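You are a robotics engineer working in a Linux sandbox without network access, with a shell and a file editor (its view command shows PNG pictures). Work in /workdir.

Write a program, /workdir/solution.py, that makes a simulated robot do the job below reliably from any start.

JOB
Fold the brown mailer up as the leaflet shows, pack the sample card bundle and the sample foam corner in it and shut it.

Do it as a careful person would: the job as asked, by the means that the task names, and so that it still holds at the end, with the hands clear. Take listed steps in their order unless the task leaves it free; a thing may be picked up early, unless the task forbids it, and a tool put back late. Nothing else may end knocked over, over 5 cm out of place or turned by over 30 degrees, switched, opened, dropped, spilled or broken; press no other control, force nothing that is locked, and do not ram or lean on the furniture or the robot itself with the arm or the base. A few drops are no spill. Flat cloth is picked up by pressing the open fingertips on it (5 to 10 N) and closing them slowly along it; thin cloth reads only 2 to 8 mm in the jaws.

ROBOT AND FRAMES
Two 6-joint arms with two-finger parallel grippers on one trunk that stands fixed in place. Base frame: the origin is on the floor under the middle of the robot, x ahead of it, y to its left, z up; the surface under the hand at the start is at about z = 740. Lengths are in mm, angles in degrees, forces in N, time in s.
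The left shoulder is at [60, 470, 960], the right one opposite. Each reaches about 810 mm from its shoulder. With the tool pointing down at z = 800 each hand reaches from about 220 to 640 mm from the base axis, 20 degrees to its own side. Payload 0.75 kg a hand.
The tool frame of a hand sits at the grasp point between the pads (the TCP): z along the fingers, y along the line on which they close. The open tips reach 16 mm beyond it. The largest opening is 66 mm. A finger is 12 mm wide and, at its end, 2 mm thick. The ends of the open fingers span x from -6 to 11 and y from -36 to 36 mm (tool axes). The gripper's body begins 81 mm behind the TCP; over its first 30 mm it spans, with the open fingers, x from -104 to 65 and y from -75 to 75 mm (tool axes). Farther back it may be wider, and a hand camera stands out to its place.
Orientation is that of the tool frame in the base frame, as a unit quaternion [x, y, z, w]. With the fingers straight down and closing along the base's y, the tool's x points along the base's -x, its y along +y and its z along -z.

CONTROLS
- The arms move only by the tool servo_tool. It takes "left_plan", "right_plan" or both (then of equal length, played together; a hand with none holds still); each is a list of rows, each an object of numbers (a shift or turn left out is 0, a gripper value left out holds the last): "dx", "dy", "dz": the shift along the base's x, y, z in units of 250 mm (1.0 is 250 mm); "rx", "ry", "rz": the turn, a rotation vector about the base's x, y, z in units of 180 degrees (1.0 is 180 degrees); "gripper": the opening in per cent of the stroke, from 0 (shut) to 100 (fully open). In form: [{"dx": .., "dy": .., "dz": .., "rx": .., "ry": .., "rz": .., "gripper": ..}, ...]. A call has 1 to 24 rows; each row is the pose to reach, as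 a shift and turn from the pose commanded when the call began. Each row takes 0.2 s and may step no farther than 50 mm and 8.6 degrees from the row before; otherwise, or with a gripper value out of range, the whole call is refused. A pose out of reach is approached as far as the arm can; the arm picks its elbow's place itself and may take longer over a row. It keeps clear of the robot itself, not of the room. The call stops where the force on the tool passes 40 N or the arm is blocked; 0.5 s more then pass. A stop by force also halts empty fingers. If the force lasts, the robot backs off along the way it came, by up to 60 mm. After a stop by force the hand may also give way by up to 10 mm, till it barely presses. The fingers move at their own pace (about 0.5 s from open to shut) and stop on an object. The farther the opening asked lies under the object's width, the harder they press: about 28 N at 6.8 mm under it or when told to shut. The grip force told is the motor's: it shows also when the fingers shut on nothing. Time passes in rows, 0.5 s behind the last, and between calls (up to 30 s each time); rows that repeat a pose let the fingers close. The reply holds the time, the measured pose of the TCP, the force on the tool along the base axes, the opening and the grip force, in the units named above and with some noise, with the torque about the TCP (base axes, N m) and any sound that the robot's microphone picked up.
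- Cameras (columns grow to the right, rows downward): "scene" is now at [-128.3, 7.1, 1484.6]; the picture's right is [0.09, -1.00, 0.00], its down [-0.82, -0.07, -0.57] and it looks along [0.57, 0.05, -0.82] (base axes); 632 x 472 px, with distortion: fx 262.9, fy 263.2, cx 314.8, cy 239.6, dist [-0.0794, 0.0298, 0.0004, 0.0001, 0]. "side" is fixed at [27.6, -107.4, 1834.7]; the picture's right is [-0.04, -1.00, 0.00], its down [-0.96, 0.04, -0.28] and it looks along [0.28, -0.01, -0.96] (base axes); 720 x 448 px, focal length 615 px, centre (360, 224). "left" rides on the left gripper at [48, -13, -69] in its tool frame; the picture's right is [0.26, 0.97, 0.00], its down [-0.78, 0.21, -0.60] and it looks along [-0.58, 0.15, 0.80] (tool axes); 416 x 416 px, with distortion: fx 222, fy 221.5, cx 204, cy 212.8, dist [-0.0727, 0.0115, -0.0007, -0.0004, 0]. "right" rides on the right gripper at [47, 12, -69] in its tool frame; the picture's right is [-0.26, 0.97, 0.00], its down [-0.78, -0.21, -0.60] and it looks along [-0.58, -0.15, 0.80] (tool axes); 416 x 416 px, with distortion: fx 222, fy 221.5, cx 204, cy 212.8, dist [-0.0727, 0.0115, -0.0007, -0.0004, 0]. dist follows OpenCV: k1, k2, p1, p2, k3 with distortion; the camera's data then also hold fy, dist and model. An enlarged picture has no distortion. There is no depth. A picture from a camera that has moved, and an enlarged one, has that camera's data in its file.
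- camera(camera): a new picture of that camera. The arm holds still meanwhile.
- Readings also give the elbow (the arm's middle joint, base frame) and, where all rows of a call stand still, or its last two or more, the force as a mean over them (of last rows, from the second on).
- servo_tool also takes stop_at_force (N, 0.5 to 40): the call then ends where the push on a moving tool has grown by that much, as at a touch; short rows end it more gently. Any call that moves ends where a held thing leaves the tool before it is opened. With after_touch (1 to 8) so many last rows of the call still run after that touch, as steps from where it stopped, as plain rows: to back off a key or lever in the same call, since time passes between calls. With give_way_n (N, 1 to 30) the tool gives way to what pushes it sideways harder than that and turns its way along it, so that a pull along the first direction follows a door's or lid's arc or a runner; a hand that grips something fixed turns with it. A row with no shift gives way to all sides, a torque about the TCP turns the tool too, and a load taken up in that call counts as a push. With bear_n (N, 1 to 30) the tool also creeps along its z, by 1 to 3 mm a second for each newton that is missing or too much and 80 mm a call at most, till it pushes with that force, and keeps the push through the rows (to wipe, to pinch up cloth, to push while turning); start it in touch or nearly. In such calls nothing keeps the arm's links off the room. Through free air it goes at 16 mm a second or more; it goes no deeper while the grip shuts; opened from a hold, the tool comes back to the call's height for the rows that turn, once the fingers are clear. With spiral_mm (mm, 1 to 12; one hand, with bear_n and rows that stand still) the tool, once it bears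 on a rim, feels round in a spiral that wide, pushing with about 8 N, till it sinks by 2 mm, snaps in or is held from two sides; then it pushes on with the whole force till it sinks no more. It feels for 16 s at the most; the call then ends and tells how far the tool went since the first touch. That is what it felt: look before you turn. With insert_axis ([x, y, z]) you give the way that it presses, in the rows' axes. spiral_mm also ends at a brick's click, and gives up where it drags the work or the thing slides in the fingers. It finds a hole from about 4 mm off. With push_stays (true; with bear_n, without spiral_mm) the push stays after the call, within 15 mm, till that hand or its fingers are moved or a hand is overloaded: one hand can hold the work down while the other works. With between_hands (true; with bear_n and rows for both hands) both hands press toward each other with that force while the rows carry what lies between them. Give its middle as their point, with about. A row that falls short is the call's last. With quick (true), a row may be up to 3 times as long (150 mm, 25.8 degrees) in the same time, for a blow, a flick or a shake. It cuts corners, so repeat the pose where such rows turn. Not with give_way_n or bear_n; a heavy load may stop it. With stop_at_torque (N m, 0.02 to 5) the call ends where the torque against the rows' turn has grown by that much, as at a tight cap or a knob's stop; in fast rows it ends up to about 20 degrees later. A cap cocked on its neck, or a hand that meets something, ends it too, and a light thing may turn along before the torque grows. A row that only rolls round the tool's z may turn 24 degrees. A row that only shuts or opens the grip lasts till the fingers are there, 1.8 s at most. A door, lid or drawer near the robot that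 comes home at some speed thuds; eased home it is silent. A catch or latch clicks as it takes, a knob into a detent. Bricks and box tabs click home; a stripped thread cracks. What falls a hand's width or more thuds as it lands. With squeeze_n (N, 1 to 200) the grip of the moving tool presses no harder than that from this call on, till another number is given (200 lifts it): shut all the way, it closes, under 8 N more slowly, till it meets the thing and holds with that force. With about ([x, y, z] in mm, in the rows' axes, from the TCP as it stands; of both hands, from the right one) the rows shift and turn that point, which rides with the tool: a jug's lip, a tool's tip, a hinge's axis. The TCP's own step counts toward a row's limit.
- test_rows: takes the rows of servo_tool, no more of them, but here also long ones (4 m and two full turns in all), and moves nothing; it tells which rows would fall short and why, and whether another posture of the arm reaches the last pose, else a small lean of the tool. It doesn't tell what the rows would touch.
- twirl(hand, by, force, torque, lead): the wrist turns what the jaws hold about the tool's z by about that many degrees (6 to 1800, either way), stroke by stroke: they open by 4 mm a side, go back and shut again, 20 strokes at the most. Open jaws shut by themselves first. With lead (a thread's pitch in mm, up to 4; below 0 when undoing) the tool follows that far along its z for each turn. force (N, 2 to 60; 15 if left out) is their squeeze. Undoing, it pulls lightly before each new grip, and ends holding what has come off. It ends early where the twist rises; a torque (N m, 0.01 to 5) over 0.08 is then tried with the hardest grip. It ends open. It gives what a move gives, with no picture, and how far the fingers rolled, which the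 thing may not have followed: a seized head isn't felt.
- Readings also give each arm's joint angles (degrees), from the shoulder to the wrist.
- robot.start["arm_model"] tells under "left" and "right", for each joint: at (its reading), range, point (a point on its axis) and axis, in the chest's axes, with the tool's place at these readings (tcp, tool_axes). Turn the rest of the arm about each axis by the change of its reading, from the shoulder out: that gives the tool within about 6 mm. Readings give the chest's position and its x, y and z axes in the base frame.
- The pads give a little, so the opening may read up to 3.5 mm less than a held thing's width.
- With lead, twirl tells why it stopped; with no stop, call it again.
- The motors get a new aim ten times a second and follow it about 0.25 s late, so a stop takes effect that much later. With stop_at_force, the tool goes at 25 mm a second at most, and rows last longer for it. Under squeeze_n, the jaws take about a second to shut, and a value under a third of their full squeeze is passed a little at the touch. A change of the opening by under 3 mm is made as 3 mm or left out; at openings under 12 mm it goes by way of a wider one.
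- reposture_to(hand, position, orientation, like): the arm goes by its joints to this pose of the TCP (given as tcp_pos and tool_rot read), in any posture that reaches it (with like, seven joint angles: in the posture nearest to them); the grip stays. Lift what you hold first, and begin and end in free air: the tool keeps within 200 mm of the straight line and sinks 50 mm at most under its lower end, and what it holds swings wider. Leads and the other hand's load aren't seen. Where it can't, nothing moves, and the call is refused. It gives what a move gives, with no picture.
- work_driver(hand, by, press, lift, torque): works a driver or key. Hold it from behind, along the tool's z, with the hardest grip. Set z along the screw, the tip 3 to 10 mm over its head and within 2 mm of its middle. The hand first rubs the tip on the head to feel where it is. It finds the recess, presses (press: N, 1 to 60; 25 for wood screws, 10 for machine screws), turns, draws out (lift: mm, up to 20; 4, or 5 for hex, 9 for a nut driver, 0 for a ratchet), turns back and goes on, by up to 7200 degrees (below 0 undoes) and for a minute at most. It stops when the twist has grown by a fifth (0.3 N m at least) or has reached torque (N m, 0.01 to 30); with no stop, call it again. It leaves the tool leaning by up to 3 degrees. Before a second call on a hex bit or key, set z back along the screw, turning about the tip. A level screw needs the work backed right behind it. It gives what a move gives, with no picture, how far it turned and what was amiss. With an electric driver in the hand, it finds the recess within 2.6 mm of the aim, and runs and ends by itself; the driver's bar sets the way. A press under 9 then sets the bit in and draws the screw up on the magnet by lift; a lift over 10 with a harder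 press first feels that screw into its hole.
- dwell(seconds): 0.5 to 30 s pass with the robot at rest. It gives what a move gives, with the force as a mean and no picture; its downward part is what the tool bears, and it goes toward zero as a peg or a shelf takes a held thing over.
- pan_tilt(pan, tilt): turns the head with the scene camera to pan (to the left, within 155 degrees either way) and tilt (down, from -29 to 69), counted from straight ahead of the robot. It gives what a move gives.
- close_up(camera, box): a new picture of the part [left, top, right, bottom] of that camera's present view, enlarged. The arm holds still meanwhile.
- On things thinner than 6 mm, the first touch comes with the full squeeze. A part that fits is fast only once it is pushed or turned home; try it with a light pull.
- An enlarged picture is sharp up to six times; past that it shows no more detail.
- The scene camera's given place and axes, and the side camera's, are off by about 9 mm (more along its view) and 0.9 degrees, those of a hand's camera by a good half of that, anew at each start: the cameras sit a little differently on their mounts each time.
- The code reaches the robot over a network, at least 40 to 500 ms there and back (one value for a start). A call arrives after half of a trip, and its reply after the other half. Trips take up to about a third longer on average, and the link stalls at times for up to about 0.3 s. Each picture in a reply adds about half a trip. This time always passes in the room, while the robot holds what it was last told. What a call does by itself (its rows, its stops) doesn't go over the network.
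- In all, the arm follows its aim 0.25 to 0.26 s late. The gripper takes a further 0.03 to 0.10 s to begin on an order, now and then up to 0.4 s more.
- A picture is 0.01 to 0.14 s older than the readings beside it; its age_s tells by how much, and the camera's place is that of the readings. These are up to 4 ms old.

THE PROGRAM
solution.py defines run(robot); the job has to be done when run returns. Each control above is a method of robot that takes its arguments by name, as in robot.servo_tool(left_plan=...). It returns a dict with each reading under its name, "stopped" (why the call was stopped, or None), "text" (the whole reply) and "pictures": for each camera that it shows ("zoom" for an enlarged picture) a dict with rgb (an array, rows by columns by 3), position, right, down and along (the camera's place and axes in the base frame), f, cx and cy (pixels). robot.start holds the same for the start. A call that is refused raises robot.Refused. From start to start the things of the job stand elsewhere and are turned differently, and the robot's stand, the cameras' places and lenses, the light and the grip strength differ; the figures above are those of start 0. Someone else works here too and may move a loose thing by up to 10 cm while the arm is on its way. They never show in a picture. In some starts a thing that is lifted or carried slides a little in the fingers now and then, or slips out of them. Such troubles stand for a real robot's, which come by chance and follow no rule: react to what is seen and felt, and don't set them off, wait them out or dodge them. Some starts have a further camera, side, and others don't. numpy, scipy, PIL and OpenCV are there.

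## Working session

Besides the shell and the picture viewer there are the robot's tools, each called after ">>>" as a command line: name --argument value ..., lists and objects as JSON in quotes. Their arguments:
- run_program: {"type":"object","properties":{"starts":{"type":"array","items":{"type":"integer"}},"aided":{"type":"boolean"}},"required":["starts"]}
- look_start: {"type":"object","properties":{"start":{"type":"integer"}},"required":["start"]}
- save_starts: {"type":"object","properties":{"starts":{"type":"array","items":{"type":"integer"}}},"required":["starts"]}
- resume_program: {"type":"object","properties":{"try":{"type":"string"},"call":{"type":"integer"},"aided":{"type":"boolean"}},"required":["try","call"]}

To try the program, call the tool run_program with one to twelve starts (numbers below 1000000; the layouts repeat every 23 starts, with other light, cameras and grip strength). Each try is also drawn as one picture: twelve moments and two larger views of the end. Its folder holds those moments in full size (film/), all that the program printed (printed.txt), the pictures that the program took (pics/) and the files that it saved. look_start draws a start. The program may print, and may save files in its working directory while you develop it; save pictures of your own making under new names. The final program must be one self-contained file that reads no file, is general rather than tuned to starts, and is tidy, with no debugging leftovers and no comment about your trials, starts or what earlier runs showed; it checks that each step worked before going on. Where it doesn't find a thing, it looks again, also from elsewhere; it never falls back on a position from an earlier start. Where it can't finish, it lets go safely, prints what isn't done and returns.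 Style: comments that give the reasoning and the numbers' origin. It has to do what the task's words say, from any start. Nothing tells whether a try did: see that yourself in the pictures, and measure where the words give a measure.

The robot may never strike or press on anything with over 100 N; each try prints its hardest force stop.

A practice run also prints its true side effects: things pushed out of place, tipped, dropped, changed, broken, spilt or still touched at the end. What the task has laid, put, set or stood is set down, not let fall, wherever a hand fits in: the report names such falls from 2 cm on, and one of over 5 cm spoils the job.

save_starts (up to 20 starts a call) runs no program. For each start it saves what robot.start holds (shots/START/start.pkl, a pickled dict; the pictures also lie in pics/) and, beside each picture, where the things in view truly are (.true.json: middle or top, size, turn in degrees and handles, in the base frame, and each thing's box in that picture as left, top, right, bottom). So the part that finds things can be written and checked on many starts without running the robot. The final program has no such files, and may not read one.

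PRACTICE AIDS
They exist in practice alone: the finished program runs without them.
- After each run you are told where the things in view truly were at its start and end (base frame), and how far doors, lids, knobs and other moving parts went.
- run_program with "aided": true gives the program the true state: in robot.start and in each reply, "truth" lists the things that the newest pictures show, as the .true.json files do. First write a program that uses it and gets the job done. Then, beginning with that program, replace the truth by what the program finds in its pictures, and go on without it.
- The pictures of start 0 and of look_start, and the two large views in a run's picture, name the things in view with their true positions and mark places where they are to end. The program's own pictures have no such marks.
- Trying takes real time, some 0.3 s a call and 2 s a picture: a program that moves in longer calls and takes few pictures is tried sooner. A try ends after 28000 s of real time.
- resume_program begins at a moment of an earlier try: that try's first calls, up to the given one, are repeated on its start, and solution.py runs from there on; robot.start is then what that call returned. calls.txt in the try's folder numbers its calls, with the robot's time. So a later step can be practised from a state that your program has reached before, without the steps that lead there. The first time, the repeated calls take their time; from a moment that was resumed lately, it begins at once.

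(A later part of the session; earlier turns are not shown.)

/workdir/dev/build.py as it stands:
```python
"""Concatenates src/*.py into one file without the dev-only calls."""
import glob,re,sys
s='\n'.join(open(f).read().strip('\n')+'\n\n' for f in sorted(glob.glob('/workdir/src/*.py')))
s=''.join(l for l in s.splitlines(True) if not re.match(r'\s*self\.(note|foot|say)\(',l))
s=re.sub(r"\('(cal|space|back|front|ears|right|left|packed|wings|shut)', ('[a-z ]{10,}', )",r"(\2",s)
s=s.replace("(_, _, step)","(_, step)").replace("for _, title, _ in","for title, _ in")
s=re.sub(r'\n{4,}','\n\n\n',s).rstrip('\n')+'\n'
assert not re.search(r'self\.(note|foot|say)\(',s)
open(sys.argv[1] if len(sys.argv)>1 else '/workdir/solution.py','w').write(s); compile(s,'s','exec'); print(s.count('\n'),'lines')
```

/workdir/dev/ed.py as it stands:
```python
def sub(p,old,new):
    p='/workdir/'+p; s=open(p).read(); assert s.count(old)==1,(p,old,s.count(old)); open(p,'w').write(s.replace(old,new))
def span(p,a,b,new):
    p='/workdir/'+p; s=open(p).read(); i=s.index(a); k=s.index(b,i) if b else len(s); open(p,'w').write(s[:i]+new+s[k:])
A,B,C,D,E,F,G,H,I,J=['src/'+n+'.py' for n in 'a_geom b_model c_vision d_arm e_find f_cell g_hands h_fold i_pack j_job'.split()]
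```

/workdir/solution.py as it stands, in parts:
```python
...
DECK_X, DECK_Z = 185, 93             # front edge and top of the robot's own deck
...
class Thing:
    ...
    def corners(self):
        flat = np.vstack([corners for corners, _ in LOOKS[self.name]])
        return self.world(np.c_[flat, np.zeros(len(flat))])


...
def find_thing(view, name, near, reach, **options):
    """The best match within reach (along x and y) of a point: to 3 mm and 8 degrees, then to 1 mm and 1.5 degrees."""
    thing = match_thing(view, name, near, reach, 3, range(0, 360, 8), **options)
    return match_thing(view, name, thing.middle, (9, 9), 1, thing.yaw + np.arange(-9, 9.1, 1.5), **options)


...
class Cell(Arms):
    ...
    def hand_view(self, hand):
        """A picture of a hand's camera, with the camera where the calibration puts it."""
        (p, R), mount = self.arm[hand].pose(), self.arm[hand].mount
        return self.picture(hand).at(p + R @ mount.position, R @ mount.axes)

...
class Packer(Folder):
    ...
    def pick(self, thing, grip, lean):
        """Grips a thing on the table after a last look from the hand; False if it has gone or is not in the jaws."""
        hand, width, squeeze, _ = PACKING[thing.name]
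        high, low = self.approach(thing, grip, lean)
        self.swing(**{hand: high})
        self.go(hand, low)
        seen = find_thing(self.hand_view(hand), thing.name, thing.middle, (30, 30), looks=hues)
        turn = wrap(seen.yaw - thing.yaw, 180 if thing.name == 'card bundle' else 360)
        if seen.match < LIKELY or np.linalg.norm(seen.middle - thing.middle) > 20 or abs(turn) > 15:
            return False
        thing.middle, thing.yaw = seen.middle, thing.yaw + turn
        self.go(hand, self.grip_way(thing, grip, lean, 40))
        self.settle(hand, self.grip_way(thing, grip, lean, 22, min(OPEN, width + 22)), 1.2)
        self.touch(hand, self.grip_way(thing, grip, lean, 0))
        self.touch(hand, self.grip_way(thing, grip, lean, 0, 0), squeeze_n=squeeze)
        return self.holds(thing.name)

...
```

View /workdir/v/strip.png

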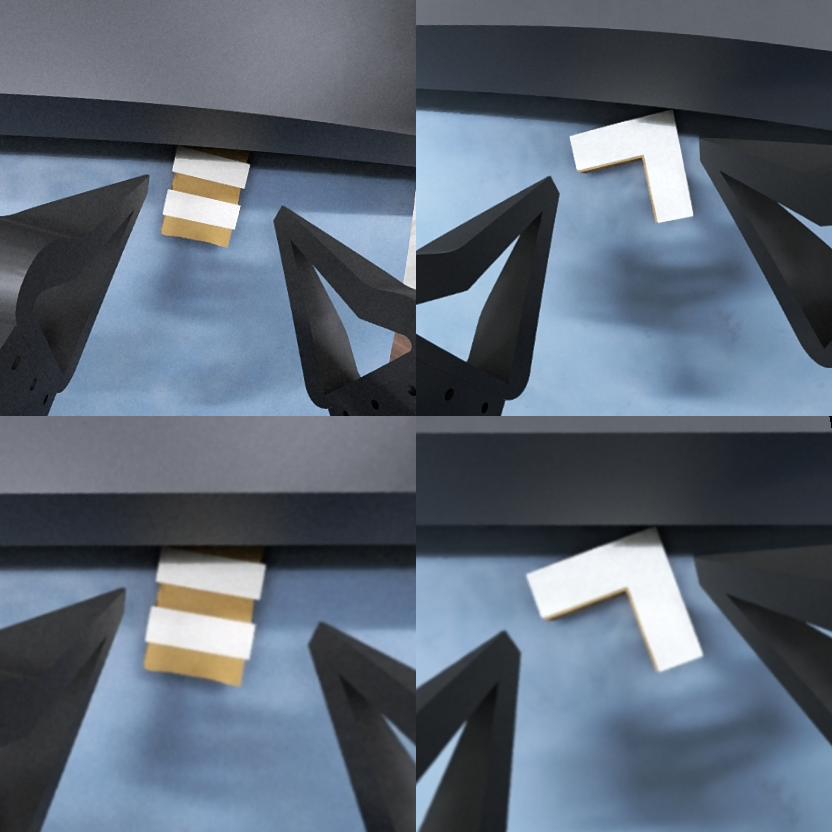

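```bash
cd /workdir/dev; cat > /tmp/e1.py <<'EOF'
from ed import *
sub(I,"""        seen = find_thing(self.hand_view(hand), thing.name, thing.middle, (30, 30), looks=hues)
""","""        looks = unshaded if thing.corners()[:, 0].min() < DECK_X + 15 else hues
        seen = find_thing(self.hand_view(hand), thing.name, thing.middle, (30, 30), looks=looks)
""")
EOF
PYTHONPATH=.:$PYTHONPATH python3 /tmp/e1.py; cd ..; python3 dev/build.py; python3 dev/lint.py solution.py | grep -v '^unused'; awk 'length>120' solution.py; wc -l solution.py; cp solution.py /tmp/solution_143.py; rm -rf /tmp/src_143; cp -r src /tmp/src_143; diff /tmp/solution_139.py solution.py; ls dev; cat dev/deck1.py | head -40
```

```text
2427 lines
2427 solution.py
814a815,817
> # The outside of a finger, a wedge that stands 27 mm out from its pad at the root.
> FINGER_RIM = np.array([(2.5 + side * half, y, z) for half, y, z in ((6, 2, 16), (24, 27, -42), (29, 27, -57))
>                        for side in (-1, 1)])
848,849c851,855
<         corners = way.p + HAND_CORNERS @ way.R.T
<         return min(self.off_leaflet(corners), (corners[:, ::2] - [DECK_X, DECK_Z]).max(1).min())
---
>         corners, spare = way.p + HAND_CORNERS @ way.R.T, 0
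>         if way.opening:                              # open fingers stand out, and a last look may yet shift the grip
>             fingers = [(FINGER_RIM + [0, way.opening / 2, 0]) * [1, side, 1] for side in (-1, 1)]
>             corners, spare = np.vstack([corners, way.p + np.vstack(fingers) @ way.R.T]), 6
>         return min(self.off_leaflet(corners), (corners[:, ::2] - [DECK_X, DECK_Z]).max(1).min() - spare)
890a897,903
> def unshaded(rgb):
>     """A picture with the table in one plain blue, also where it lies black in the shadow of the deck."""
>     brown = hues(rgb)[..., 0]
>     table = (brown < np.percentile(brown, 25) - TABLE_TINT / 2) | (rgb.sum(2) < 220)
>     return np.where(table[..., None], np.float32(BLUE), rgb)
> 
> 
898c911,913
<     seen = table_map(view, 1 - view.robot, xs, ys, top) > 0.5
---
>     # The deck hides a row if the line of sight passes behind its front edge, at its underside or at its top.
>     past = np.min([xs + (view.position[0] - xs) * (z - top) / (view.position[2] - top) for z in (40, DECK_Z)], 0)
>     seen = (table_map(view, 1 - view.robot, xs, ys, top) > 0.5) & (past > DECK_X)[:, None]
1795a1811,1812
> # Spots on top of each thing, 12 mm in from its corners.
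> ENDS = {'card bundle': list(itertools.product((-13, 13), (-33, 33))), 'foam corner': [(-23, 23), (-23, -23), (23, -23)]}
1811c1828,1829
<         arms standing aside. After that the hands' cameras look down on each part of the table in turn.
---
>         arms standing aside. After that the hands' cameras look down on each part of the table in turn, beginning with
>         the strip that the deck hides from the scene camera.
1819a1838,1839
>         # For each part: the hand's x and its forward lean, the middle and the reach in x of what it then sees, and how.
>         parts = (340, -0.45, 210, 70, unshaded), (300, 0, 430, 200, np.asarray)
1821,1822c1841,1843
<             for y in -SIDE[hand] * np.array([200, 420]):
<                 self.swing(**{hand: Way([300, y, 290], DOWN, OPEN)})      # over the upright lid's 235 mm
---
>             for (x, lean, middle, reach, looks), y in itertools.product(parts, -SIDE[hand] * np.array([420, 200])):
>                 # The fingers stay over the upright lid's 235 mm.
>                 self.swing(**{hand: Way([x, y, 290], aim([lean, 0, -1], [-1, 0, 0]), OPEN)})
1825c1846
<                 yield find_thing(view, name, np.array([430, y, 0]), (200, 240))
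---
>                 yield find_thing(view, name, np.array([middle, y, 0]), (reach, 240), looks=looks)
1847c1868,1869
<         short, first = wrap(goal.yaw - thing.yaw), self.approach(thing, grip, lean)
---
>         short = wrap(goal.yaw - thing.yaw)
>         first = self.approach(thing, grip, lean) + [self.grip_way(thing, grip, lean, lift, OPEN) for lift in (40, 0)]
1853c1875
<             margin = self.comfort(hand, first + [self.grip_way(thing, grip, lean, 0)] + ways)
---
>             margin = self.comfort(hand, first + ways)
1868c1890,1891
<         seen = find_thing(self.hand_view(hand), thing.name, thing.middle, (30, 30), looks=hues)
---
>         looks = unshaded if thing.corners()[:, 0].min() < DECK_X + 15 else hues
>         seen = find_thing(self.hand_view(hand), thing.name, thing.middle, (30, 30), looks=looks)
1928,1930c1951,1955
<         hand, _, _, grips = PACKING[thing.name]
<         start = thing.world(grips[0].spot) + THICK * UP
<         end = start + 80 * unit(goal.middle - thing.middle)
---
>         hand, onward = PACKING[thing.name][0], unit(goal.middle - thing.middle)
>         # Drawn by its leading end, a thing follows straight; by the deck, that is the end which stands out.
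>         ends = thing.world([(*end, THICK) for end in ENDS[thing.name]])
>         start = ends[np.argmax(ends @ onward - 10 * np.maximum(DECK_X + 25 - ends[:, 0], 0))]
>         end = start + 80 * onward
1932c1957
<         stops = (start + 70 * UP, 0), (start + 10 * UP, 0), (start, 6), (end, 6), (end + 70 * UP, 0)
---
>         stops = (start + 100 * UP, 0), (start + 10 * UP, 0), (start, 6), (end, 6), (end + 70 * UP, 0)
__pycache__
an1.py
astdiff.py
base.py
build.py
coll.py
crop.py
ctl.py
deck1.py
devjob.py
dry.py
ds.py
ed.py
go.py
h1.py
h2.py
h3.py
h4.py
h5.py
h6.py
h7.py
haultest.py
hs.py
kin.py
lagchk.py
lay.py
lay2.py
lib.py
lint.py
ls.py
mc.py
mk.sh
mm.sh
mv.py
n.sh
offl.py
old_h_fold_1.txt
ov.py
q.py
r1.py
rect.py
s1.py
s2.py
s3.py
s4.py
s5.py
see.py
show.py
sim.py
t1.py
t10.py
t2.py
t20.py
t21.py
t22.py
t23.py
t24.py
t25.py
t26.py
t27.py
t3.py
t30.py
t31.py
t32.py
t33.py
t34.py
t35.py
t36.py
t4.py
t40.py
t41.py
t42.py
t43.py
t44.py
t45.py
t46.py
t47.py
t48.py
t5.py
t50.py
t51.py
t52.py
t6.py
t60.py
t61.py
t62.py
t63.py
t64.py
t65.py
t66.py
t67.py
t68.py
t69.py
t7.py
t70.py
t71.py
t72.py
t73.py
t74.py
t75.py
t76.py
t77.py
t8.py
t80.py
t9.py
t90.py
t91.py
t92.py
t93.py
tf.py
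tops.py
vis.py
x1.py
from haultest import *
import lib, multiprocessing as mp, io, contextlib
def case(a):
    st,name,x,y,yaw=a
    j,T=setup(st); j.say=lambda *a: log.append(' '.join(str(np.round(v,0) if isinstance(v,(float,np.floating,np.ndarray)) else v) for v in a if v is not name)) if a[0] in('load','park','slide') else 0
    j.note=lambda t:0; log=[]; hand=PACKING[name][0]
    thing=Thing(name,x,y,yaw); j.holds=lambda n:True; j.hand_view=lambda h:0; j.confirm=lambda:0
    lib.find_thing=lambda v,n,near,*a,**k:Thing(n,*near[:2],cur[0].yaw); cur=[thing]
    sd=j.set_down
    def set_down(t,*a): cur[0]=t; return sd(t,*a)
    j.set_down=set_down
    worst={}; play=j.play
    def wrapped(commands,**o):
        for h,p in commands.items():
            g0=j.arm[h].opening
            for q,g in p:
                g0=g0 if g is None else g; C=cloud(j.arm[h],q,g0)
                for k,P in C.items():
                    d=boxdist(P,[-400,-605,30],[185,605,93]).min()
                    if d<worst.get('d',(99,))[0]: worst['d']=(round(d),k)
        return play(commands,**o)
    j.play=wrapped
    try: r=j.load(thing,j.for_box)
    except Failed as e: r='FAILED %s'%e
    return '%s %s %d %d %d -> %s deck %s | %s'%(st,name[:4],x,y,yaw,r,worst.get('d'),'; '.join(log))
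if __name__=='__main__':
    rng=np.random.default_rng(int(sys.argv[1])); cases=[]
    for k in range(int(sys.argv[2])):
        name=list(PACKING)[k%2]; s=-SIDE[PACKING[name][0]]
        cases.append((10,name,int(rng.uniform(165,265)),int(s*rng.uniform(230,460)),int(rng.uniform(-180,180))))
    cases.sort(key=lambda c:(c[1],c[2]))
    with mp.Pool(int(os.environ.get('NP',4))) as p:
        for r in p.imap(case,cases): print(r,flush=True)
```

>>> run_program --starts '[815,817,818,819,820,821,822,823,824,825,826,827]'

```text
start 815: the program ran to its end; ended at 1603 s after 738 calls; force stops 0; side effects: none; picture: runs/143_start815/film.png
truly, at the start (base frame, mm): brown mailer middle [312.0, -55.0, 741.0], turned -58.0 degrees; sample card bundle middle [401.0, 231.0, 748.0], turned -147.0 degrees; brown mailer inside top [316.0, -53.0, 743.0], turned -58.0 degrees; sample foam corner middle [317.0, -408.0, 748.0], turned -80.0 degrees; brown mailer left back ear middle [326.0, 88.0, 741.0], turned to 0.0 degrees (shut 90.0, open 0.0); brown mailer left lid wing middle [406.0, 126.0, 741.0], turned to 0.0 degrees (shut 90.0, open 0.0); brown mailer left outer wall middle [247.0, 51.0, 741.0], turned to -0.0 degrees (shut 90.0, open 0.0); brown mailer back wall middle [388.0, -9.0, 741.0], turned to -0.0 degrees (shut 90.0, open 0.0); brown mailer left wall top middle [229.0, 81.0, 741.0], turned to 0.0 degrees (shut 90.0, open 0.0); brown mailer left inner wall middle [211.0, 110.0, 741.0], turned to 0.0 degrees (shut 90.0, open 0.0); brown mailer lid middle [461.0, 36.0, 741.0], turned to -0.0 degrees (shut 90.0, open 0.0); brown mailer left front ear middle [178.0, -3.0, 741.0], turned to -0.0 degrees (shut 90.0, open 0.0); brown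 mailer tuck flap middle [531.0, 80.0, 741.0], turned to -0.0 degrees (shut 90.0, open 0.0); brown mailer front wall middle [238.0, -101.0, 741.0], turned to 0.0 degrees (shut 90.0, open 0.0); brown mailer right back ear middle [447.0, -107.0, 741.0], turned to 0.0 degrees (shut 90.0, open 0.0); brown mailer right lid wing middle [517.0, -53.0, 741.0], turned to 0.0 degrees (shut 90.0, open 0.0)
truly, at the end (base frame, mm): brown mailer middle [350.0, 9.0, 741.0], turned -89.0 degrees; sample card bundle middle [351.0, 45.0, 751.0], turned -90.0 degrees; brown mailer inside top [354.0, 9.0, 743.0], turned -89.0 degrees; sample foam corner middle [344.0, -16.0, 751.0], turned -89.0 degrees; mailer leaflet middle [605.0, -372.0, 873.0], turned -91.0 degrees; brown mailer left wall top middle [348.0, 99.0, 804.0], turned to 94.0 degrees (shut 90.0, open 0.0); brown mailer left outer wall middle [348.0, 102.0, 773.0], turned to 89.6 degrees (shut 90.0, open 0.0); brown mailer right wall top middle [352.0, -82.0, 804.0], turned to 94.0 degrees (shut 90.0, open 0.0); brown mailer left front ear middle [316.0, 98.0, 772.0], turned to 89.5 degrees (shut 90.0, open 0.0); brown mailer left inner wall middle [348.0, 95.0, 773.0], turned to 85.4 degrees (shut 90.0, open 0.0); brown mailer left back ear middle [379.0, 99.0, 771.0], turned to 89.5 degrees (shut 90.0, open 0.0); brown mailer left lid wing middle [349.0, 85.0, 780.0], turned to 103.3 degrees (shut 90.0, open 0.0); brown mailer right front ear middle [320.0, -82.0, 772.0], turned to 89.5 degrees (shut 90.0, open 0.0); brown mailer right outer wall middle [352.0, -85.0, 773.0], turned to 89.6 degrees (shut 90.0, open 0.0); brown mailer right inner wall middle [352.0, -78.0, 773.0], turned to 85.3 degrees (shut 90.0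, open 0.0); brown mailer right lid wing middle [352.0, -72.0, 779.0], turned to 94.8 degrees (shut 90.0, open 0.0)
truly, parts that move: brown mailer left back ear turns from 90 (shut) to 0 (open) degrees: 0 at the start, -3 to 154.9 on the way, 89.5 at the end; brown mailer left lid wing turns from 90 (shut) to 0 (open) degrees: 0 at the start, -14 to 172 on the way, 103.3 at the end; brown mailer left outer wall turns from 90 (shut) to 0 (open) degrees: -0 at the start, -0 to 90.5 on the way, 89.6 at the end; brown mailer back wall turns from 90 (shut) to 0 (open) degrees: -0 at the start, -0.1 to 122.2 on the way, 90.1 at the end; brown mailer left wall top turns from 90 (shut) to 0 (open) degrees: 0 at the start, -0.7 to 95 on the way, 94 at the end; brown mailer left inner wall turns from 90 (shut) to 0 (open) degrees: 0 at the start, 0 to 132.8 on the way, 85.4 at the end; brown mailer lid turns from 90 (shut) to 0 (open) degrees: -0 at the start, -13.7 to 91.3 on the way, 91.3 at the end; brown mailer left front ear turns from 90 (shut) to 0 (open) degrees: -0 at the start, -71.9 to 167.4 on the way, 89.5 at the end
The mailer is folded, packed and shut.

start 817: the program ran to its end; ended at 1347 s after 686 calls; force stops 1, the hardest at 40 N; side effects: none; picture: runs/143_start817/film.png
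truly, at the start (base frame, mm): brown mailer middle [387.0, 130.0, 741.0], turned -88.0 degrees; sample card bundle middle [391.0, 453.0, 748.0], turned 55.0 degrees; brown mailer inside top [391.0, 130.0, 743.0], turned -88.0 degrees; sample foam corner middle [531.0, -172.0, 748.0], turned 33.0 degrees; brown mailer left wall top middle [383.0, 290.0, 741.0], turned to 0.0 degrees (shut 90.0, open 0.0); brown mailer right wall top middle [391.0, -30.0, 741.0], turned to 0.0 degrees (shut 90.0, open 0.0); brown mailer left inner wall middle [382.0, 324.0, 741.0], turned to 0.0 degrees (shut 90.0, open 0.0); brown mailer right inner wall middle [392.0, -64.0, 741.0], turned to 0.0 degrees (shut 90.0, open 0.0); brown mailer left outer wall middle [384.0, 255.0, 741.0], turned to -0.0 degrees (shut 90.0, open 0.0); brown mailer left front ear middle [297.0, 243.0, 741.0], turned to -0.0 degrees (shut 90.0, open 0.0); brown mailer right outer wall middle [391.0, 5.0, 741.0], turned to -0.0 degrees (shut 90.0, open 0.0); brown mailer right front ear middle [304.0, 13.0, 741.0], turned to -0.0 degrees (shut 90.0, open 0.0); brown mailer left back ear middle [471.0, 248.0, 741.0], turned to 0.0 degrees (shut 90.0, open 0.0); brown mailer right back ear middle [477.0, 18.0, 741.0], turned to 0.0 degrees (shut 90.0, open 0.0); brown mailer front wall middle [299.0, 128.0, 741.0], turned to 0.0 degrees (shut 90.0, open 0.0); brown mailer back wall middle [475.0, 133.0, 741.0], turned to -0.0 degrees (shut 90.0, open 0.0)
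truly, at the end (base frame, mm): brown mailer middle [344.0, 7.0, 741.0], turned -93.0 degrees; sample card bundle middle [348.0, 43.0, 751.0], turned -93.0 degrees; brown mailer inside top [348.0, 7.0, 743.0], turned -93.0 degrees; sample foam corner middle [338.0, -18.0, 751.0], turned -92.0 degrees; brown mailer left wall top middle [348.0, 97.0, 804.0], turned to 93.6 degrees (shut 90.0, open 0.0); brown mailer right wall top middle [340.0, -83.0, 804.0], turned to 94.2 degrees (shut 90.0, open 0.0); brown mailer left front ear middle [316.0, 99.0, 772.0], turned to 89.5 degrees (shut 90.0, open 0.0); brown mailer left outer wall middle [348.0, 101.0, 773.0], turned to 89.6 degrees (shut 90.0, open 0.0); brown mailer left inner wall middle [348.0, 94.0, 773.0], turned to 85.8 degrees (shut 90.0, open 0.0); brown mailer right outer wall middle [340.0, -86.0, 773.0], turned to 89.6 degrees (shut 90.0, open 0.0); brown mailer left back ear middle [379.0, 96.0, 771.0], turned to 89.5 degrees (shut 90.0, open 0.0); brown mailer left lid wing middle [348.0, 84.0, 780.0], turned to 103.2 degrees (shut 90.0, open 0.0); brown mailer right inner wall middle [340.0, -79.0, 773.0], turned to 85.2 degrees (shut 90.0, open 0.0); brown mailer right back ear middle [371.0, -84.0, 771.0], turned to 89.5 degrees (shut 90.0, open 0.0); brown mailer right lid wing middle [341.0, -73.0, 779.0], turned to 94.1 degrees (shut 90.0, open 0.0); brown mailer lid middle [344.0, 7.0, 802.0], turned to 91.3 degrees (shut 90.0, open 0.0)
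truly, parts that move: brown mailer left wall top turns from 90 (shut) to 0 (open) degrees: 0 at the start, -0.7 to 95 on the way, 93.6 at the end; brown mailer right wall top turns from 90 (shut) to 0 (open) degrees: 0 at the start, -0.8 to 95 on the way, 94.2 at the end; brown mailer left inner wall turns from 90 (shut) to 0 (open) degrees: 0 at the start, 0 to 134.4 on the way, 85.8 at the end; brown mailer right inner wall turns from 90 (shut) to 0 (open) degrees: 0 at the start, 0 to 127.7 on the way, 85.2 at the end; brown mailer left outer wall turns from 90 (shut) to 0 (open) degrees: -0 at the start, -0 to 90.5 on the way, 89.6 at the end; brown mailer left front ear turns from 90 (shut) to 0 (open) degrees: -0 at the start, -47.9 to 167.3 on the way, 89.5 at the end; brown mailer right outer wall turns from 90 (shut) to 0 (open) degrees: -0 at the start, -0 to 90.6 on the way, 89.6 at the end; brown mailer right front ear turns from 90 (shut) to 0 (open) degrees: -0 at the start, -47.9 to 169.7 on the way, 89.5 at the end
The mailer is folded, packed and shut.

start 818: the program ran to its end; ended at 1418 s after 710 calls; force stops 0; side effects: none; picture: runs/143_start818/film.png
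truly, at the start (base frame, mm): brown mailer middle [253.0, -77.0, 741.0], turned -82.0 degrees; sample card bundle middle [281.0, 251.0, 748.0], turned 71.0 degrees; brown mailer inside top [257.0, -77.0, 743.0], turned -82.0 degrees; sample foam corner middle [360.0, -388.0, 748.0], turned -158.0 degrees; brown mailer right back ear middle [354.0, -179.0, 741.0], turned to 0.0 degrees (shut 90.0, open 0.0); brown mailer left back ear middle [324.0, 48.0, 741.0], turned to 0.0 degrees (shut 90.0, open 0.0); brown mailer right wall top middle [275.0, -236.0, 741.0], turned to 0.0 degrees (shut 90.0, open 0.0); brown mailer right inner wall middle [279.0, -270.0, 741.0], turned to 0.0 degrees (shut 90.0, open 0.0); brown mailer right outer wall middle [270.0, -201.0, 741.0], turned to -0.0 degrees (shut 90.0, open 0.0); brown mailer left lid wing middle [412.0, 51.0, 741.0], turned to 0.0 degrees (shut 90.0, open 0.0); brown mailer right lid wing middle [441.0, -158.0, 741.0], turned to 0.0 degrees (shut 90.0, open 0.0); brown mailer left outer wall middle [236.0, 47.0, 741.0], turned to -0.0 degrees (shut 90.0, open 0.0); brown mailer left wall top middle [232.0, 81.0, 741.0], turned to 0.0 degrees (shut 90.0, open 0.0); brown mailer back wall middle [340.0, -65.0, 741.0], turned to -0.0 degrees (shut 90.0, open 0.0); brown mailer left inner wall middle [227.0, 115.0, 741.0], turned to 0.0 degrees (shut 90.0, open 0.0); brown mailer lid middle [426.0, -54.0, 741.0], turned to -0.0 degrees (shut 90.0, open 0.0)
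truly, at the end (base frame, mm): brown mailer middle [354.0, 9.0, 741.0], turned -88.0 degrees; sample card bundle middle [356.0, 45.0, 751.0], turned -91.0 degrees; brown mailer inside top [358.0, 10.0, 743.0], turned -88.0 degrees; sample foam corner middle [349.0, -17.0, 751.0], turned -89.0 degrees; mailer leaflet middle [592.0, -402.0, 873.0], turned -89.0 degrees; brown mailer left wall top middle [352.0, 100.0, 804.0], turned to 93.8 degrees (shut 90.0, open 0.0); brown mailer left outer wall middle [352.0, 103.0, 773.0], turned to 89.6 degrees (shut 90.0, open 0.0); brown mailer left inner wall middle [352.0, 96.0, 773.0], turned to 85.5 degrees (shut 90.0, open 0.0); brown mailer left back ear middle [383.0, 100.0, 771.0], turned to 89.5 degrees (shut 90.0, open 0.0); brown mailer right wall top middle [357.0, -81.0, 804.0], turned to 94.1 degrees (shut 90.0, open 0.0); brown mailer left lid wing middle [353.0, 86.0, 780.0], turned to 103.2 degrees (shut 90.0, open 0.0); brown mailer right front ear middle [325.0, -82.0, 772.0], turned to 89.5 degrees (shut 90.0, open 0.0); brown mailer right outer wall middle [357.0, -84.0, 773.0], turned to 89.6 degrees (shut 90.0, open 0.0); brown mailer right inner wall middle [357.0, -77.0, 773.0], turned to 85.3 degrees (shut 90.0, open 0.0); brown mailer right lid wing middle [358.0, -71.0, 779.0], turned to 94.4 degrees (shut 90.0, open 0.0); brown mailer right back ear middle [388.0, -80.0, 771.0], turned to 89.5 degrees (shut 90.0, open 0.0)
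truly, parts that move: brown mailer right back ear turns from 90 (shut) to 0 (open) degrees: 0 at the start, -3.4 to 156.7 on the way, 89.5 at the end; brown mailer left back ear turns from 90 (shut) to 0 (open) degrees: 0 at the start, -2.1 to 155.9 on the way, 89.5 at the end; brown mailer right wall top turns from 90 (shut) to 0 (open) degrees: 0 at the start, -0.8 to 95 on the way, 94.1 at the end; brown mailer right inner wall turns from 90 (shut) to 0 (open) degrees: 0 at the start, 0 to 129 on the way, 85.3 at the end; brown mailer right outer wall turns from 90 (shut) to 0 (open) degrees: -0 at the start, -0 to 90.6 on the way, 89.6 at the end; brown mailer left lid wing turns from 90 (shut) to 0 (open) degrees: 0 at the start, -13.7 to 172 on the way, 103.2 at the end; brown mailer right lid wing turns from 90 (shut) to 0 (open) degrees: 0 at the start, -4.6 to 172 on the way, 94.4 at the end; brown mailer left outer wall turns from 90 (shut) to 0 (open) degrees: -0 at the start, -0 to 90.5 on the way, 89.6 at the end
The mailer is folded, packed and shut.

start 819: the program ran to its end; ended at 1344 s after 729 calls; force stops 0; side effects: none; picture: runs/143_start819/film.png
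truly, at the start (base frame, mm): brown mailer middle [353.0, -128.0, 741.0], turned -121.0 degrees; sample card bundle middle [412.0, 150.0, 748.0], turned -54.0 degrees; brown mailer inside top [356.0, -130.0, 743.0], turned -121.0 degrees; sample foam corner middle [412.0, -426.0, 748.0], turned 9.0 degrees; brown mailer left front ear middle [337.0, 15.0, 741.0], turned to -0.0 degrees (shut 90.0, open 0.0); brown mailer left outer wall middle [417.0, -20.0, 741.0], turned to -0.0 degrees (shut 90.0, open 0.0); brown mailer left wall top middle [435.0, 10.0, 741.0], turned to 0.0 degrees (shut 90.0, open 0.0); brown mailer left inner wall middle [452.0, 39.0, 741.0], turned to 0.0 degrees (shut 90.0, open 0.0); brown mailer front wall middle [278.0, -83.0, 741.0], turned to 0.0 degrees (shut 90.0, open 0.0); brown mailer left back ear middle [486.0, -73.0, 741.0], turned to 0.0 degrees (shut 90.0, open 0.0); brown mailer right back ear middle [368.0, -271.0, 741.0], turned to 0.0 degrees (shut 90.0, open 0.0); brown mailer right outer wall middle [289.0, -235.0, 741.0], turned to -0.0 degrees (shut 90.0, open 0.0); brown mailer right wall top middle [271.0, -265.0, 741.0], turned to 0.0 degrees (shut 90.0, open 0.0); brown mailer right inner wall middle [253.0, -294.0, 741.0], turned to 0.0 degrees (shut 90.0, open 0.0); brown mailer back wall middle [429.0, -173.0, 741.0], turned to -0.0 degrees (shut 90.0, open 0.0); brown mailer right lid wing middle [449.0, -308.0, 741.0], turned to 0.0 degrees (shut 90.0, open 0.0)
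truly, at the end (base frame, mm): brown mailer middle [335.0, 13.0, 741.0], turned -90.0 degrees; sample card bundle middle [337.0, 53.0, 751.0], turned -93.0 degrees; brown mailer inside top [339.0, 13.0, 743.0], turned -90.0 degrees; sample foam corner middle [345.0, -9.0, 751.0], turned 174.0 degrees; brown mailer left wall top middle [335.0, 103.0, 804.0], turned to 93.7 degrees (shut 90.0, open 0.0); brown mailer left outer wall middle [335.0, 107.0, 773.0], turned to 89.6 degrees (shut 90.0, open 0.0); brown mailer left front ear middle [303.0, 103.0, 772.0], turned to 89.5 degrees (shut 90.0, open 0.0); brown mailer left inner wall middle [335.0, 100.0, 773.0], turned to 85.7 degrees (shut 90.0, open 0.0); brown mailer left back ear middle [366.0, 103.0, 771.0], turned to 89.5 degrees (shut 90.0, open 0.0); brown mailer left lid wing middle [336.0, 90.0, 780.0], turned to 103.3 degrees (shut 90.0, open 0.0); brown mailer right wall top middle [334.0, -77.0, 804.0], turned to 93.5 degrees (shut 90.0, open 0.0); brown mailer right outer wall middle [334.0, -80.0, 773.0], turned to 89.6 degrees (shut 90.0, open 0.0); brown mailer right front ear middle [303.0, -77.0, 772.0], turned to 89.5 degrees (shut 90.0, open 0.0); brown mailer right inner wall middle [335.0, -73.0, 773.0], turned to 85.9 degrees (shut 90.0, open 0.0); brown mailer right back ear middle [365.0, -77.0, 771.0], turned to 89.5 degrees (shut 90.0, open 0.0); brown mailer right lid wing middle [335.0, -67.0, 779.0], turned to 93.4 degrees (shut 90.0, open 0.0)
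truly, parts that move: brown mailer left front ear turns from 90 (shut) to 0 (open) degrees: -0 at the start, -51.9 to 163.9 on the way, 89.5 at the end; brown mailer left outer wall turns from 90 (shut) to 0 (open) degrees: -0 at the start, -0.1 to 90.5 on the way, 89.6 at the end; brown mailer left wall top turns from 90 (shut) to 0 (open) degrees: 0 at the start, -2.8 to 95 on the way, 93.7 at the end; brown mailer left inner wall turns from 90 (shut) to 0 (open) degrees: 0 at the start, 0 to 133.6 on the way, 85.7 at the end; brown mailer front wall turns from 90 (shut) to 0 (open) degrees: 0 at the start, -0.4 to 154.6 on the way, 89.3 at the end; brown mailer left back ear turns from 90 (shut) to 0 (open) degrees: 0 at the start, -3.7 to 157.1 on the way, 89.5 at the end; brown mailer right back ear turns from 90 (shut) to 0 (open) degrees: 0 at the start, -2.5 to 156.8 on the way, 89.5 at the end; brown mailer right outer wall turns from 90 (shut) to 0 (open) degrees: -0 at the start, -0 to 90.5 on the way, 89.6 at the end
The mailer is folded, packed and shut.

start 820: the program ran to its end; ended at 1507 s after 714 calls; force stops 1, the hardest at 40 N; side effects: none; picture: runs/143_start820/film.png
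truly, at the start (base frame, mm): brown mailer middle [328.0, -53.0, 741.0], turned -111.0 degrees; sample card bundle middle [323.0, 226.0, 748.0], turned -2.0 degrees; brown mailer inside top [332.0, -55.0, 743.0], turned -111.0 degrees; sample foam corner middle [343.0, -340.0, 748.0], turned 90.0 degrees; brown mailer right lid wing middle [453.0, -215.0, 741.0], turned to 0.0 degrees (shut 90.0, open 0.0); brown mailer right back ear middle [367.0, -192.0, 741.0], turned to 0.0 degrees (shut 90.0, open 0.0); brown mailer right wall top middle [270.0, -202.0, 741.0], turned to 0.0 degrees (shut 90.0, open 0.0); brown mailer right inner wall middle [258.0, -234.0, 741.0], turned to 0.0 degrees (shut 90.0, open 0.0); brown mailer right outer wall middle [283.0, -170.0, 741.0], turned to -0.0 degrees (shut 90.0, open 0.0); brown mailer lid middle [491.0, -116.0, 741.0], turned to -0.0 degrees (shut 90.0, open 0.0); brown mailer back wall middle [410.0, -85.0, 741.0], turned to -0.0 degrees (shut 90.0, open 0.0); brown mailer tuck flap middle [568.0, -146.0, 741.0], turned to -0.0 degrees (shut 90.0, open 0.0); brown mailer left front ear middle [289.0, 85.0, 741.0], turned to -0.0 degrees (shut 90.0, open 0.0); brown mailer left outer wall middle [373.0, 63.0, 741.0], turned to -0.0 degrees (shut 90.0, open 0.0); brown mailer front wall middle [246.0, -22.0, 741.0], turned to 0.0 degrees (shut 90.0, open 0.0); brown mailer left wall top middle [386.0, 96.0, 741.0], turned to 0.0 degrees (shut 90.0, open 0.0)
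truly, at the end (base frame, mm): brown mailer middle [351.0, 12.0, 741.0], turned -90.0 degrees; sample card bundle middle [354.0, 48.0, 751.0], turned -92.0 degrees; brown mailer inside top [355.0, 12.0, 743.0], turned -90.0 degrees; sample foam corner middle [360.0, -16.0, 751.0], turned 173.0 degrees; brown mailer left wall top middle [351.0, 102.0, 804.0], turned to 93.9 degrees (shut 90.0, open 0.0); brown mailer left outer wall middle [351.0, 105.0, 773.0], turned to 89.6 degrees (shut 90.0, open 0.0); brown mailer left front ear middle [319.0, 102.0, 772.0], turned to 89.5 degrees (shut 90.0, open 0.0); brown mailer right wall top middle [350.0, -79.0, 804.0], turned to 94.0 degrees (shut 90.0, open 0.0); brown mailer left inner wall middle [351.0, 98.0, 773.0], turned to 85.5 degrees (shut 90.0, open 0.0); brown mailer left back ear middle [382.0, 102.0, 771.0], turned to 89.5 degrees (shut 90.0, open 0.0); brown mailer left lid wing middle [352.0, 88.0, 780.0], turned to 103.2 degrees (shut 90.0, open 0.0); brown mailer right outer wall middle [350.0, -82.0, 773.0], turned to 89.6 degrees (shut 90.0, open 0.0); brown mailer right front ear middle [318.0, -78.0, 772.0], turned to 89.5 degrees (shut 90.0, open 0.0); brown mailer right inner wall middle [350.0, -75.0, 773.0], turned to 85.4 degrees (shut 90.0, open 0.0); brown mailer right back ear middle [381.0, -79.0, 771.0], turned to 89.5 degrees (shut 90.0, open 0.0); brown mailer right lid wing middle [351.0, -68.0, 779.0], turned to 94.9 degrees (shut 90.0, open 0.0)
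truly, parts that move: brown mailer right lid wing turns from 90 (shut) to 0 (open) degrees: 0 at the start, -3.9 to 172 on the way, 94.9 at the end; brown mailer right back ear turns from 90 (shut) to 0 (open) degrees: 0 at the start, -3.1 to 156.5 on the way, 89.5 at the end; brown mailer right wall top turns from 90 (shut) to 0 (open) degrees: 0 at the start, -0.8 to 95 on the way, 94 at the end; brown mailer right inner wall turns from 90 (shut) to 0 (open) degrees: 0 at the start, 0 to 129.3 on the way, 85.4 at the end; brown mailer right outer wall turns from 90 (shut) to 0 (open) degrees: -0 at the start, -0 to 90.5 on the way, 89.6 at the end; brown mailer lid turns from 90 (shut) to 0 (open) degrees: -0 at the start, -12.1 to 91.4 on the way, 91.3 at the end; brown mailer back wall turns from 90 (shut) to 0 (open) degrees: -0 at the start, -0 to 116.5 on the way, 89.2 at the end; brown mailer tuck flap turns from 90 (shut) to 0 (open) degrees: -0 at the start, -0 to 124.4 on the way, 88.3 at the end
The mailer is folded, packed and shut.

start 821: the program ran to its end; ended at 1478 s after 743 calls; force stops 0; side effects: none; picture: runs/143_start821/film.png
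truly, at the start (base frame, mm): brown mailer middle [325.0, -21.0, 741.0], turned -80.0 degrees; sample card bundle middle [371.0, 244.0, 748.0], turned -79.0 degrees; brown mailer inside top [329.0, -20.0, 743.0], turned -80.0 degrees; sample foam corner middle [410.0, -340.0, 748.0], turned -62.0 degrees; brown mailer right inner wall middle [360.0, -212.0, 741.0], turned to 0.0 degrees (shut 90.0, open 0.0); brown mailer right wall top middle [354.0, -178.0, 741.0], turned to 0.0 degrees (shut 90.0, open 0.0); brown mailer right outer wall middle [348.0, -144.0, 741.0], turned to -0.0 degrees (shut 90.0, open 0.0); brown mailer right back ear middle [431.0, -119.0, 741.0], turned to 0.0 degrees (shut 90.0, open 0.0); brown mailer left outer wall middle [303.0, 102.0, 741.0], turned to -0.0 degrees (shut 90.0, open 0.0); brown mailer left wall top middle [296.0, 136.0, 741.0], turned to 0.0 degrees (shut 90.0, open 0.0); brown mailer right front ear middle [261.0, -150.0, 741.0], turned to -0.0 degrees (shut 90.0, open 0.0); brown mailer left back ear middle [390.0, 108.0, 741.0], turned to 0.0 degrees (shut 90.0, open 0.0); brown mailer right lid wing middle [516.0, -93.0, 741.0], turned to 0.0 degrees (shut 90.0, open 0.0); brown mailer left inner wall middle [290.0, 170.0, 741.0], turned to 0.0 degrees (shut 90.0, open 0.0); brown mailer left front ear middle [219.0, 76.0, 741.0], turned to -0.0 degrees (shut 90.0, open 0.0); brown mailer back wall middle [412.0, -5.0, 741.0], turned to -0.0 degrees (shut 90.0, open 0.0)
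truly, at the end (base frame, mm): brown mailer middle [331.0, 8.0, 741.0], turned -89.0 degrees; sample card bundle middle [335.0, 47.0, 751.0], turned -91.0 degrees; brown mailer inside top [335.0, 8.0, 743.0], turned -89.0 degrees; sample foam corner middle [324.0, -16.0, 751.0], turned -89.0 degrees; brown mailer left wall top middle [330.0, 99.0, 804.0], turned to 93.7 degrees (shut 90.0, open 0.0); brown mailer left outer wall middle [330.0, 102.0, 773.0], turned to 89.6 degrees (shut 90.0, open 0.0); brown mailer right wall top middle [332.0, -82.0, 804.0], turned to 93.9 degrees (shut 90.0, open 0.0); brown mailer left front ear middle [298.0, 98.0, 772.0], turned to 89.5 degrees (shut 90.0, open 0.0); brown mailer left inner wall middle [330.0, 95.0, 773.0], turned to 85.6 degrees (shut 90.0, open 0.0); brown mailer left back ear middle [361.0, 99.0, 771.0], turned to 89.5 degrees (shut 90.0, open 0.0); brown mailer left lid wing middle [331.0, 85.0, 780.0], turned to 103.2 degrees (shut 90.0, open 0.0); brown mailer right outer wall middle [332.0, -85.0, 773.0], turned to 89.6 degrees (shut 90.0, open 0.0); brown mailer right front ear middle [300.0, -82.0, 772.0], turned to 89.5 degrees (shut 90.0, open 0.0); brown mailer right inner wall middle [332.0, -78.0, 773.0], turned to 85.5 degrees (shut 90.0, open 0.0); brown mailer right back ear middle [363.0, -81.0, 771.0], turned to 89.5 degrees (shut 90.0, open 0.0); brown mailer right lid wing middle [333.0, -72.0, 779.0], turned to 94.2 degrees (shut 90.0, open 0.0)
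truly, parts that move: brown mailer right inner wall turns from 90 (shut) to 0 (open) degrees: 0 at the start, 0 to 129.3 on the way, 85.5 at the end; brown mailer right wall top turns from 90 (shut) to 0 (open) degrees: 0 at the start, -0.7 to 95 on the way, 93.9 at the end; brown mailer right outer wall turns from 90 (shut) to 0 (open) degrees: -0 at the start, -0.1 to 90.5 on the way, 89.6 at the end; brown mailer right back ear turns from 90 (shut) to 0 (open) degrees: 0 at the start, -3.3 to 155.6 on the way, 89.5 at the end; brown mailer left outer wall turns from 90 (shut) to 0 (open) degrees: -0 at the start, -0 to 90.5 on the way, 89.6 at the end; brown mailer left wall top turns from 90 (shut) to 0 (open) degrees: 0 at the start, -0.7 to 95 on the way, 93.7 at the end; brown mailer right front ear turns from 90 (shut) to 0 (open) degrees: -0 at the start, -73.6 to 167.6 on the way, 89.5 at the end; brown mailer left back ear turns from 90 (shut) to 0 (open) degrees: 0 at the start, -1.9 to 156.2 on the way, 89.5 at the end
The mailer is folded, packed and shut.

start 822: the program ran to its end; ended at 1344 s after 705 calls; force stops 1, the hardest at 40 N; side effects: none; picture: runs/143_start822/film.png
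truly, at the start (base frame, mm): brown mailer middle [248.0, 89.0, 741.0], turned -111.0 degrees; sample card bundle middle [371.0, 436.0, 748.0], turned 152.0 degrees; brown mailer inside top [251.0, 88.0, 743.0], turned -111.0 degrees; sample foam corner middle [351.0, -303.0, 748.0], turned -146.0 degrees; brown mailer right back ear middle [289.0, -49.0, 741.0], turned to 0.0 degrees (shut 90.0, open 0.0); brown mailer right outer wall middle [204.0, -28.0, 741.0], turned to -0.0 degrees (shut 90.0, open 0.0); brown mailer right wall top middle [192.0, -61.0, 741.0], turned to 0.0 degrees (shut 90.0, open 0.0); brown mailer right lid wing middle [374.0, -71.0, 741.0], turned to 0.0 degrees (shut 90.0, open 0.0); brown mailer right inner wall middle [180.0, -93.0, 741.0], turned to 0.0 degrees (shut 90.0, open 0.0); brown mailer back wall middle [330.0, 58.0, 741.0], turned to -0.0 degrees (shut 90.0, open 0.0); brown mailer lid middle [411.0, 28.0, 741.0], turned to -0.0 degrees (shut 90.0, open 0.0); brown mailer front wall middle [166.0, 120.0, 741.0], turned to 0.0 degrees (shut 90.0, open 0.0); brown mailer tuck flap middle [489.0, -1.0, 741.0], turned to -0.0 degrees (shut 90.0, open 0.0); brown mailer left back ear middle [369.0, 166.0, 741.0], turned to 0.0 degrees (shut 90.0, open 0.0); brown mailer left lid wing middle [448.0, 126.0, 741.0], turned to 0.0 degrees (shut 90.0, open 0.0); brown mailer left outer wall middle [292.0, 206.0, 741.0], turned to -0.0 degrees (shut 90.0, open 0.0)
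truly, at the end (base frame, mm): brown mailer middle [348.0, 6.0, 741.0], turned -90.0 degrees; sample card bundle middle [350.0, 44.0, 751.0], turned 87.0 degrees; brown mailer inside top [352.0, 6.0, 743.0], turned -90.0 degrees; sample foam corner middle [344.0, -18.0, 751.0], turned -89.0 degrees; brown mailer left wall top middle [348.0, 96.0, 804.0], turned to 93.9 degrees (shut 90.0, open 0.0); brown mailer right wall top middle [349.0, -85.0, 804.0], turned to 94.1 degrees (shut 90.0, open 0.0); brown mailer left outer wall middle [348.0, 99.0, 773.0], turned to 89.6 degrees (shut 90.0, open 0.0); brown mailer left front ear middle [316.0, 95.0, 772.0], turned to 89.5 degrees (shut 90.0, open 0.0); brown mailer left inner wall middle [348.0, 92.0, 773.0], turned to 85.5 degrees (shut 90.0, open 0.0); brown mailer right outer wall middle [349.0, -88.0, 773.0], turned to 89.6 degrees (shut 90.0, open 0.0); brown mailer left back ear middle [378.0, 96.0, 771.0], turned to 89.5 degrees (shut 90.0, open 0.0); brown mailer left lid wing middle [349.0, 82.0, 780.0], turned to 103.2 degrees (shut 90.0, open 0.0); brown mailer right inner wall middle [349.0, -81.0, 773.0], turned to 85.3 degrees (shut 90.0, open 0.0); mailer leaflet middle [611.0, -227.0, 873.0], turned -95.0 degrees; brown mailer right lid wing middle [350.0, -75.0, 779.0], turned to 93.4 degrees (shut 90.0, open 0.0); brown mailer right back ear middle [380.0, -84.0, 771.0], turned to 89.5 degrees (shut 90.0, open 0.0)
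truly, parts that move: brown mailer right back ear turns from 90 (shut) to 0 (open) degrees: 0 at the start, -3.1 to 157.4 on the way, 89.5 at the end; brown mailer right outer wall turns from 90 (shut) to 0 (open) degrees: -0 at the start, -0 to 90.5 on the way, 89.6 at the end; brown mailer right wall top turns from 90 (shut) to 0 (open) degrees: 0 at the start, -0.6 to 95.1 on the way, 94.1 at the end; brown mailer right lid wing turns from 90 (shut) to 0 (open) degrees: 0 at the start, -3.4 to 172 on the way, 93.4 at the end; brown mailer right inner wall turns from 90 (shut) to 0 (open) degrees: 0 at the start, 0 to 128.9 on the way, 85.3 at the end; brown mailer back wall turns from 90 (shut) to 0 (open) degrees: -0 at the start, -0.3 to 122 on the way, 91.1 at the end; brown mailer lid turns from 90 (shut) to 0 (open) degrees: -0 at the start, -13.4 to 91.4 on the way, 91.3 at the end; brown mailer front wall turns from 90 (shut) to 0 (open) degrees: 0 at the start, 0 to 157.4 on the way, 89.3 at the end
The mailer is folded, packed and shut.

start 823: the program ran to its end; ended at 1484 s after 751 calls; force stops 0; side effects: none; picture: runs/143_start823/film.png
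truly, at the start (base frame, mm): brown mailer middle [326.0, -28.0, 741.0], turned -123.0 degrees; sample card bundle middle [570.0, 274.0, 748.0], turned -39.0 degrees; brown mailer inside top [329.0, -30.0, 743.0], turned -123.0 degrees; sample foam corner middle [451.0, -327.0, 748.0], turned -56.0 degrees; brown mailer right back ear middle [335.0, -172.0, 741.0], turned to 0.0 degrees (shut 90.0, open 0.0); brown mailer right outer wall middle [257.0, -132.0, 741.0], turned to -0.0 degrees (shut 90.0, open 0.0); brown mailer right wall top middle [238.0, -162.0, 741.0], turned to 0.0 degrees (shut 90.0, open 0.0); brown mailer back wall middle [399.0, -77.0, 741.0], turned to -0.0 degrees (shut 90.0, open 0.0); brown mailer right inner wall middle [219.0, -190.0, 741.0], turned to 0.0 degrees (shut 90.0, open 0.0); brown mailer right lid wing middle [414.0, -212.0, 741.0], turned to 0.0 degrees (shut 90.0, open 0.0); brown mailer right front ear middle [190.0, -76.0, 741.0], turned to -0.0 degrees (shut 90.0, open 0.0); brown mailer lid middle [471.0, -124.0, 741.0], turned to -0.0 degrees (shut 90.0, open 0.0); brown mailer front wall middle [253.0, 20.0, 741.0], turned to 0.0 degrees (shut 90.0, open 0.0); brown mailer tuck flap middle [540.0, -170.0, 741.0], turned to -0.0 degrees (shut 90.0, open 0.0); brown mailer left back ear middle [462.0, 20.0, 741.0], turned to 0.0 degrees (shut 90.0, open 0.0); brown mailer left lid wing middle [530.0, -37.0, 741.0], turned to 0.0 degrees (shut 90.0, open 0.0)
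truly, at the end (base frame, mm): brown mailer middle [351.0, 12.0, 741.0], turned -89.0 degrees; sample card bundle middle [350.0, 49.0, 751.0], turned -90.0 degrees; brown mailer inside top [355.0, 12.0, 743.0], turned -89.0 degrees; sample foam corner middle [347.0, -13.0, 751.0], turned -87.0 degrees; brown mailer left wall top middle [349.0, 103.0, 804.0], turned to 93.9 degrees (shut 90.0, open 0.0); brown mailer left outer wall middle [349.0, 106.0, 773.0], turned to 89.6 degrees (shut 90.0, open 0.0); brown mailer left front ear middle [317.0, 102.0, 772.0], turned to 89.5 degrees (shut 90.0, open 0.0); brown mailer right wall top middle [353.0, -78.0, 804.0], turned to 93.6 degrees (shut 90.0, open 0.0); brown mailer left inner wall middle [349.0, 99.0, 773.0], turned to 85.4 degrees (shut 90.0, open 0.0); brown mailer left back ear middle [380.0, 103.0, 771.0], turned to 89.5 degrees (shut 90.0, open 0.0); brown mailer left lid wing middle [351.0, 89.0, 780.0], turned to 103.3 degrees (shut 90.0, open 0.0); brown mailer right front ear middle [322.0, -79.0, 772.0], turned to 89.5 degrees (shut 90.0, open 0.0); brown mailer right outer wall middle [353.0, -81.0, 773.0], turned to 89.6 degrees (shut 90.0, open 0.0); brown mailer right inner wall middle [353.0, -74.0, 773.0], turned to 85.7 degrees (shut 90.0, open 0.0); brown mailer right lid wing middle [354.0, -68.0, 779.0], turned to 93.9 degrees (shut 90.0, open 0.0); brown mailer right back ear middle [384.0, -77.0, 771.0], turned to 89.5 degrees (shut 90.0, open 0.0)
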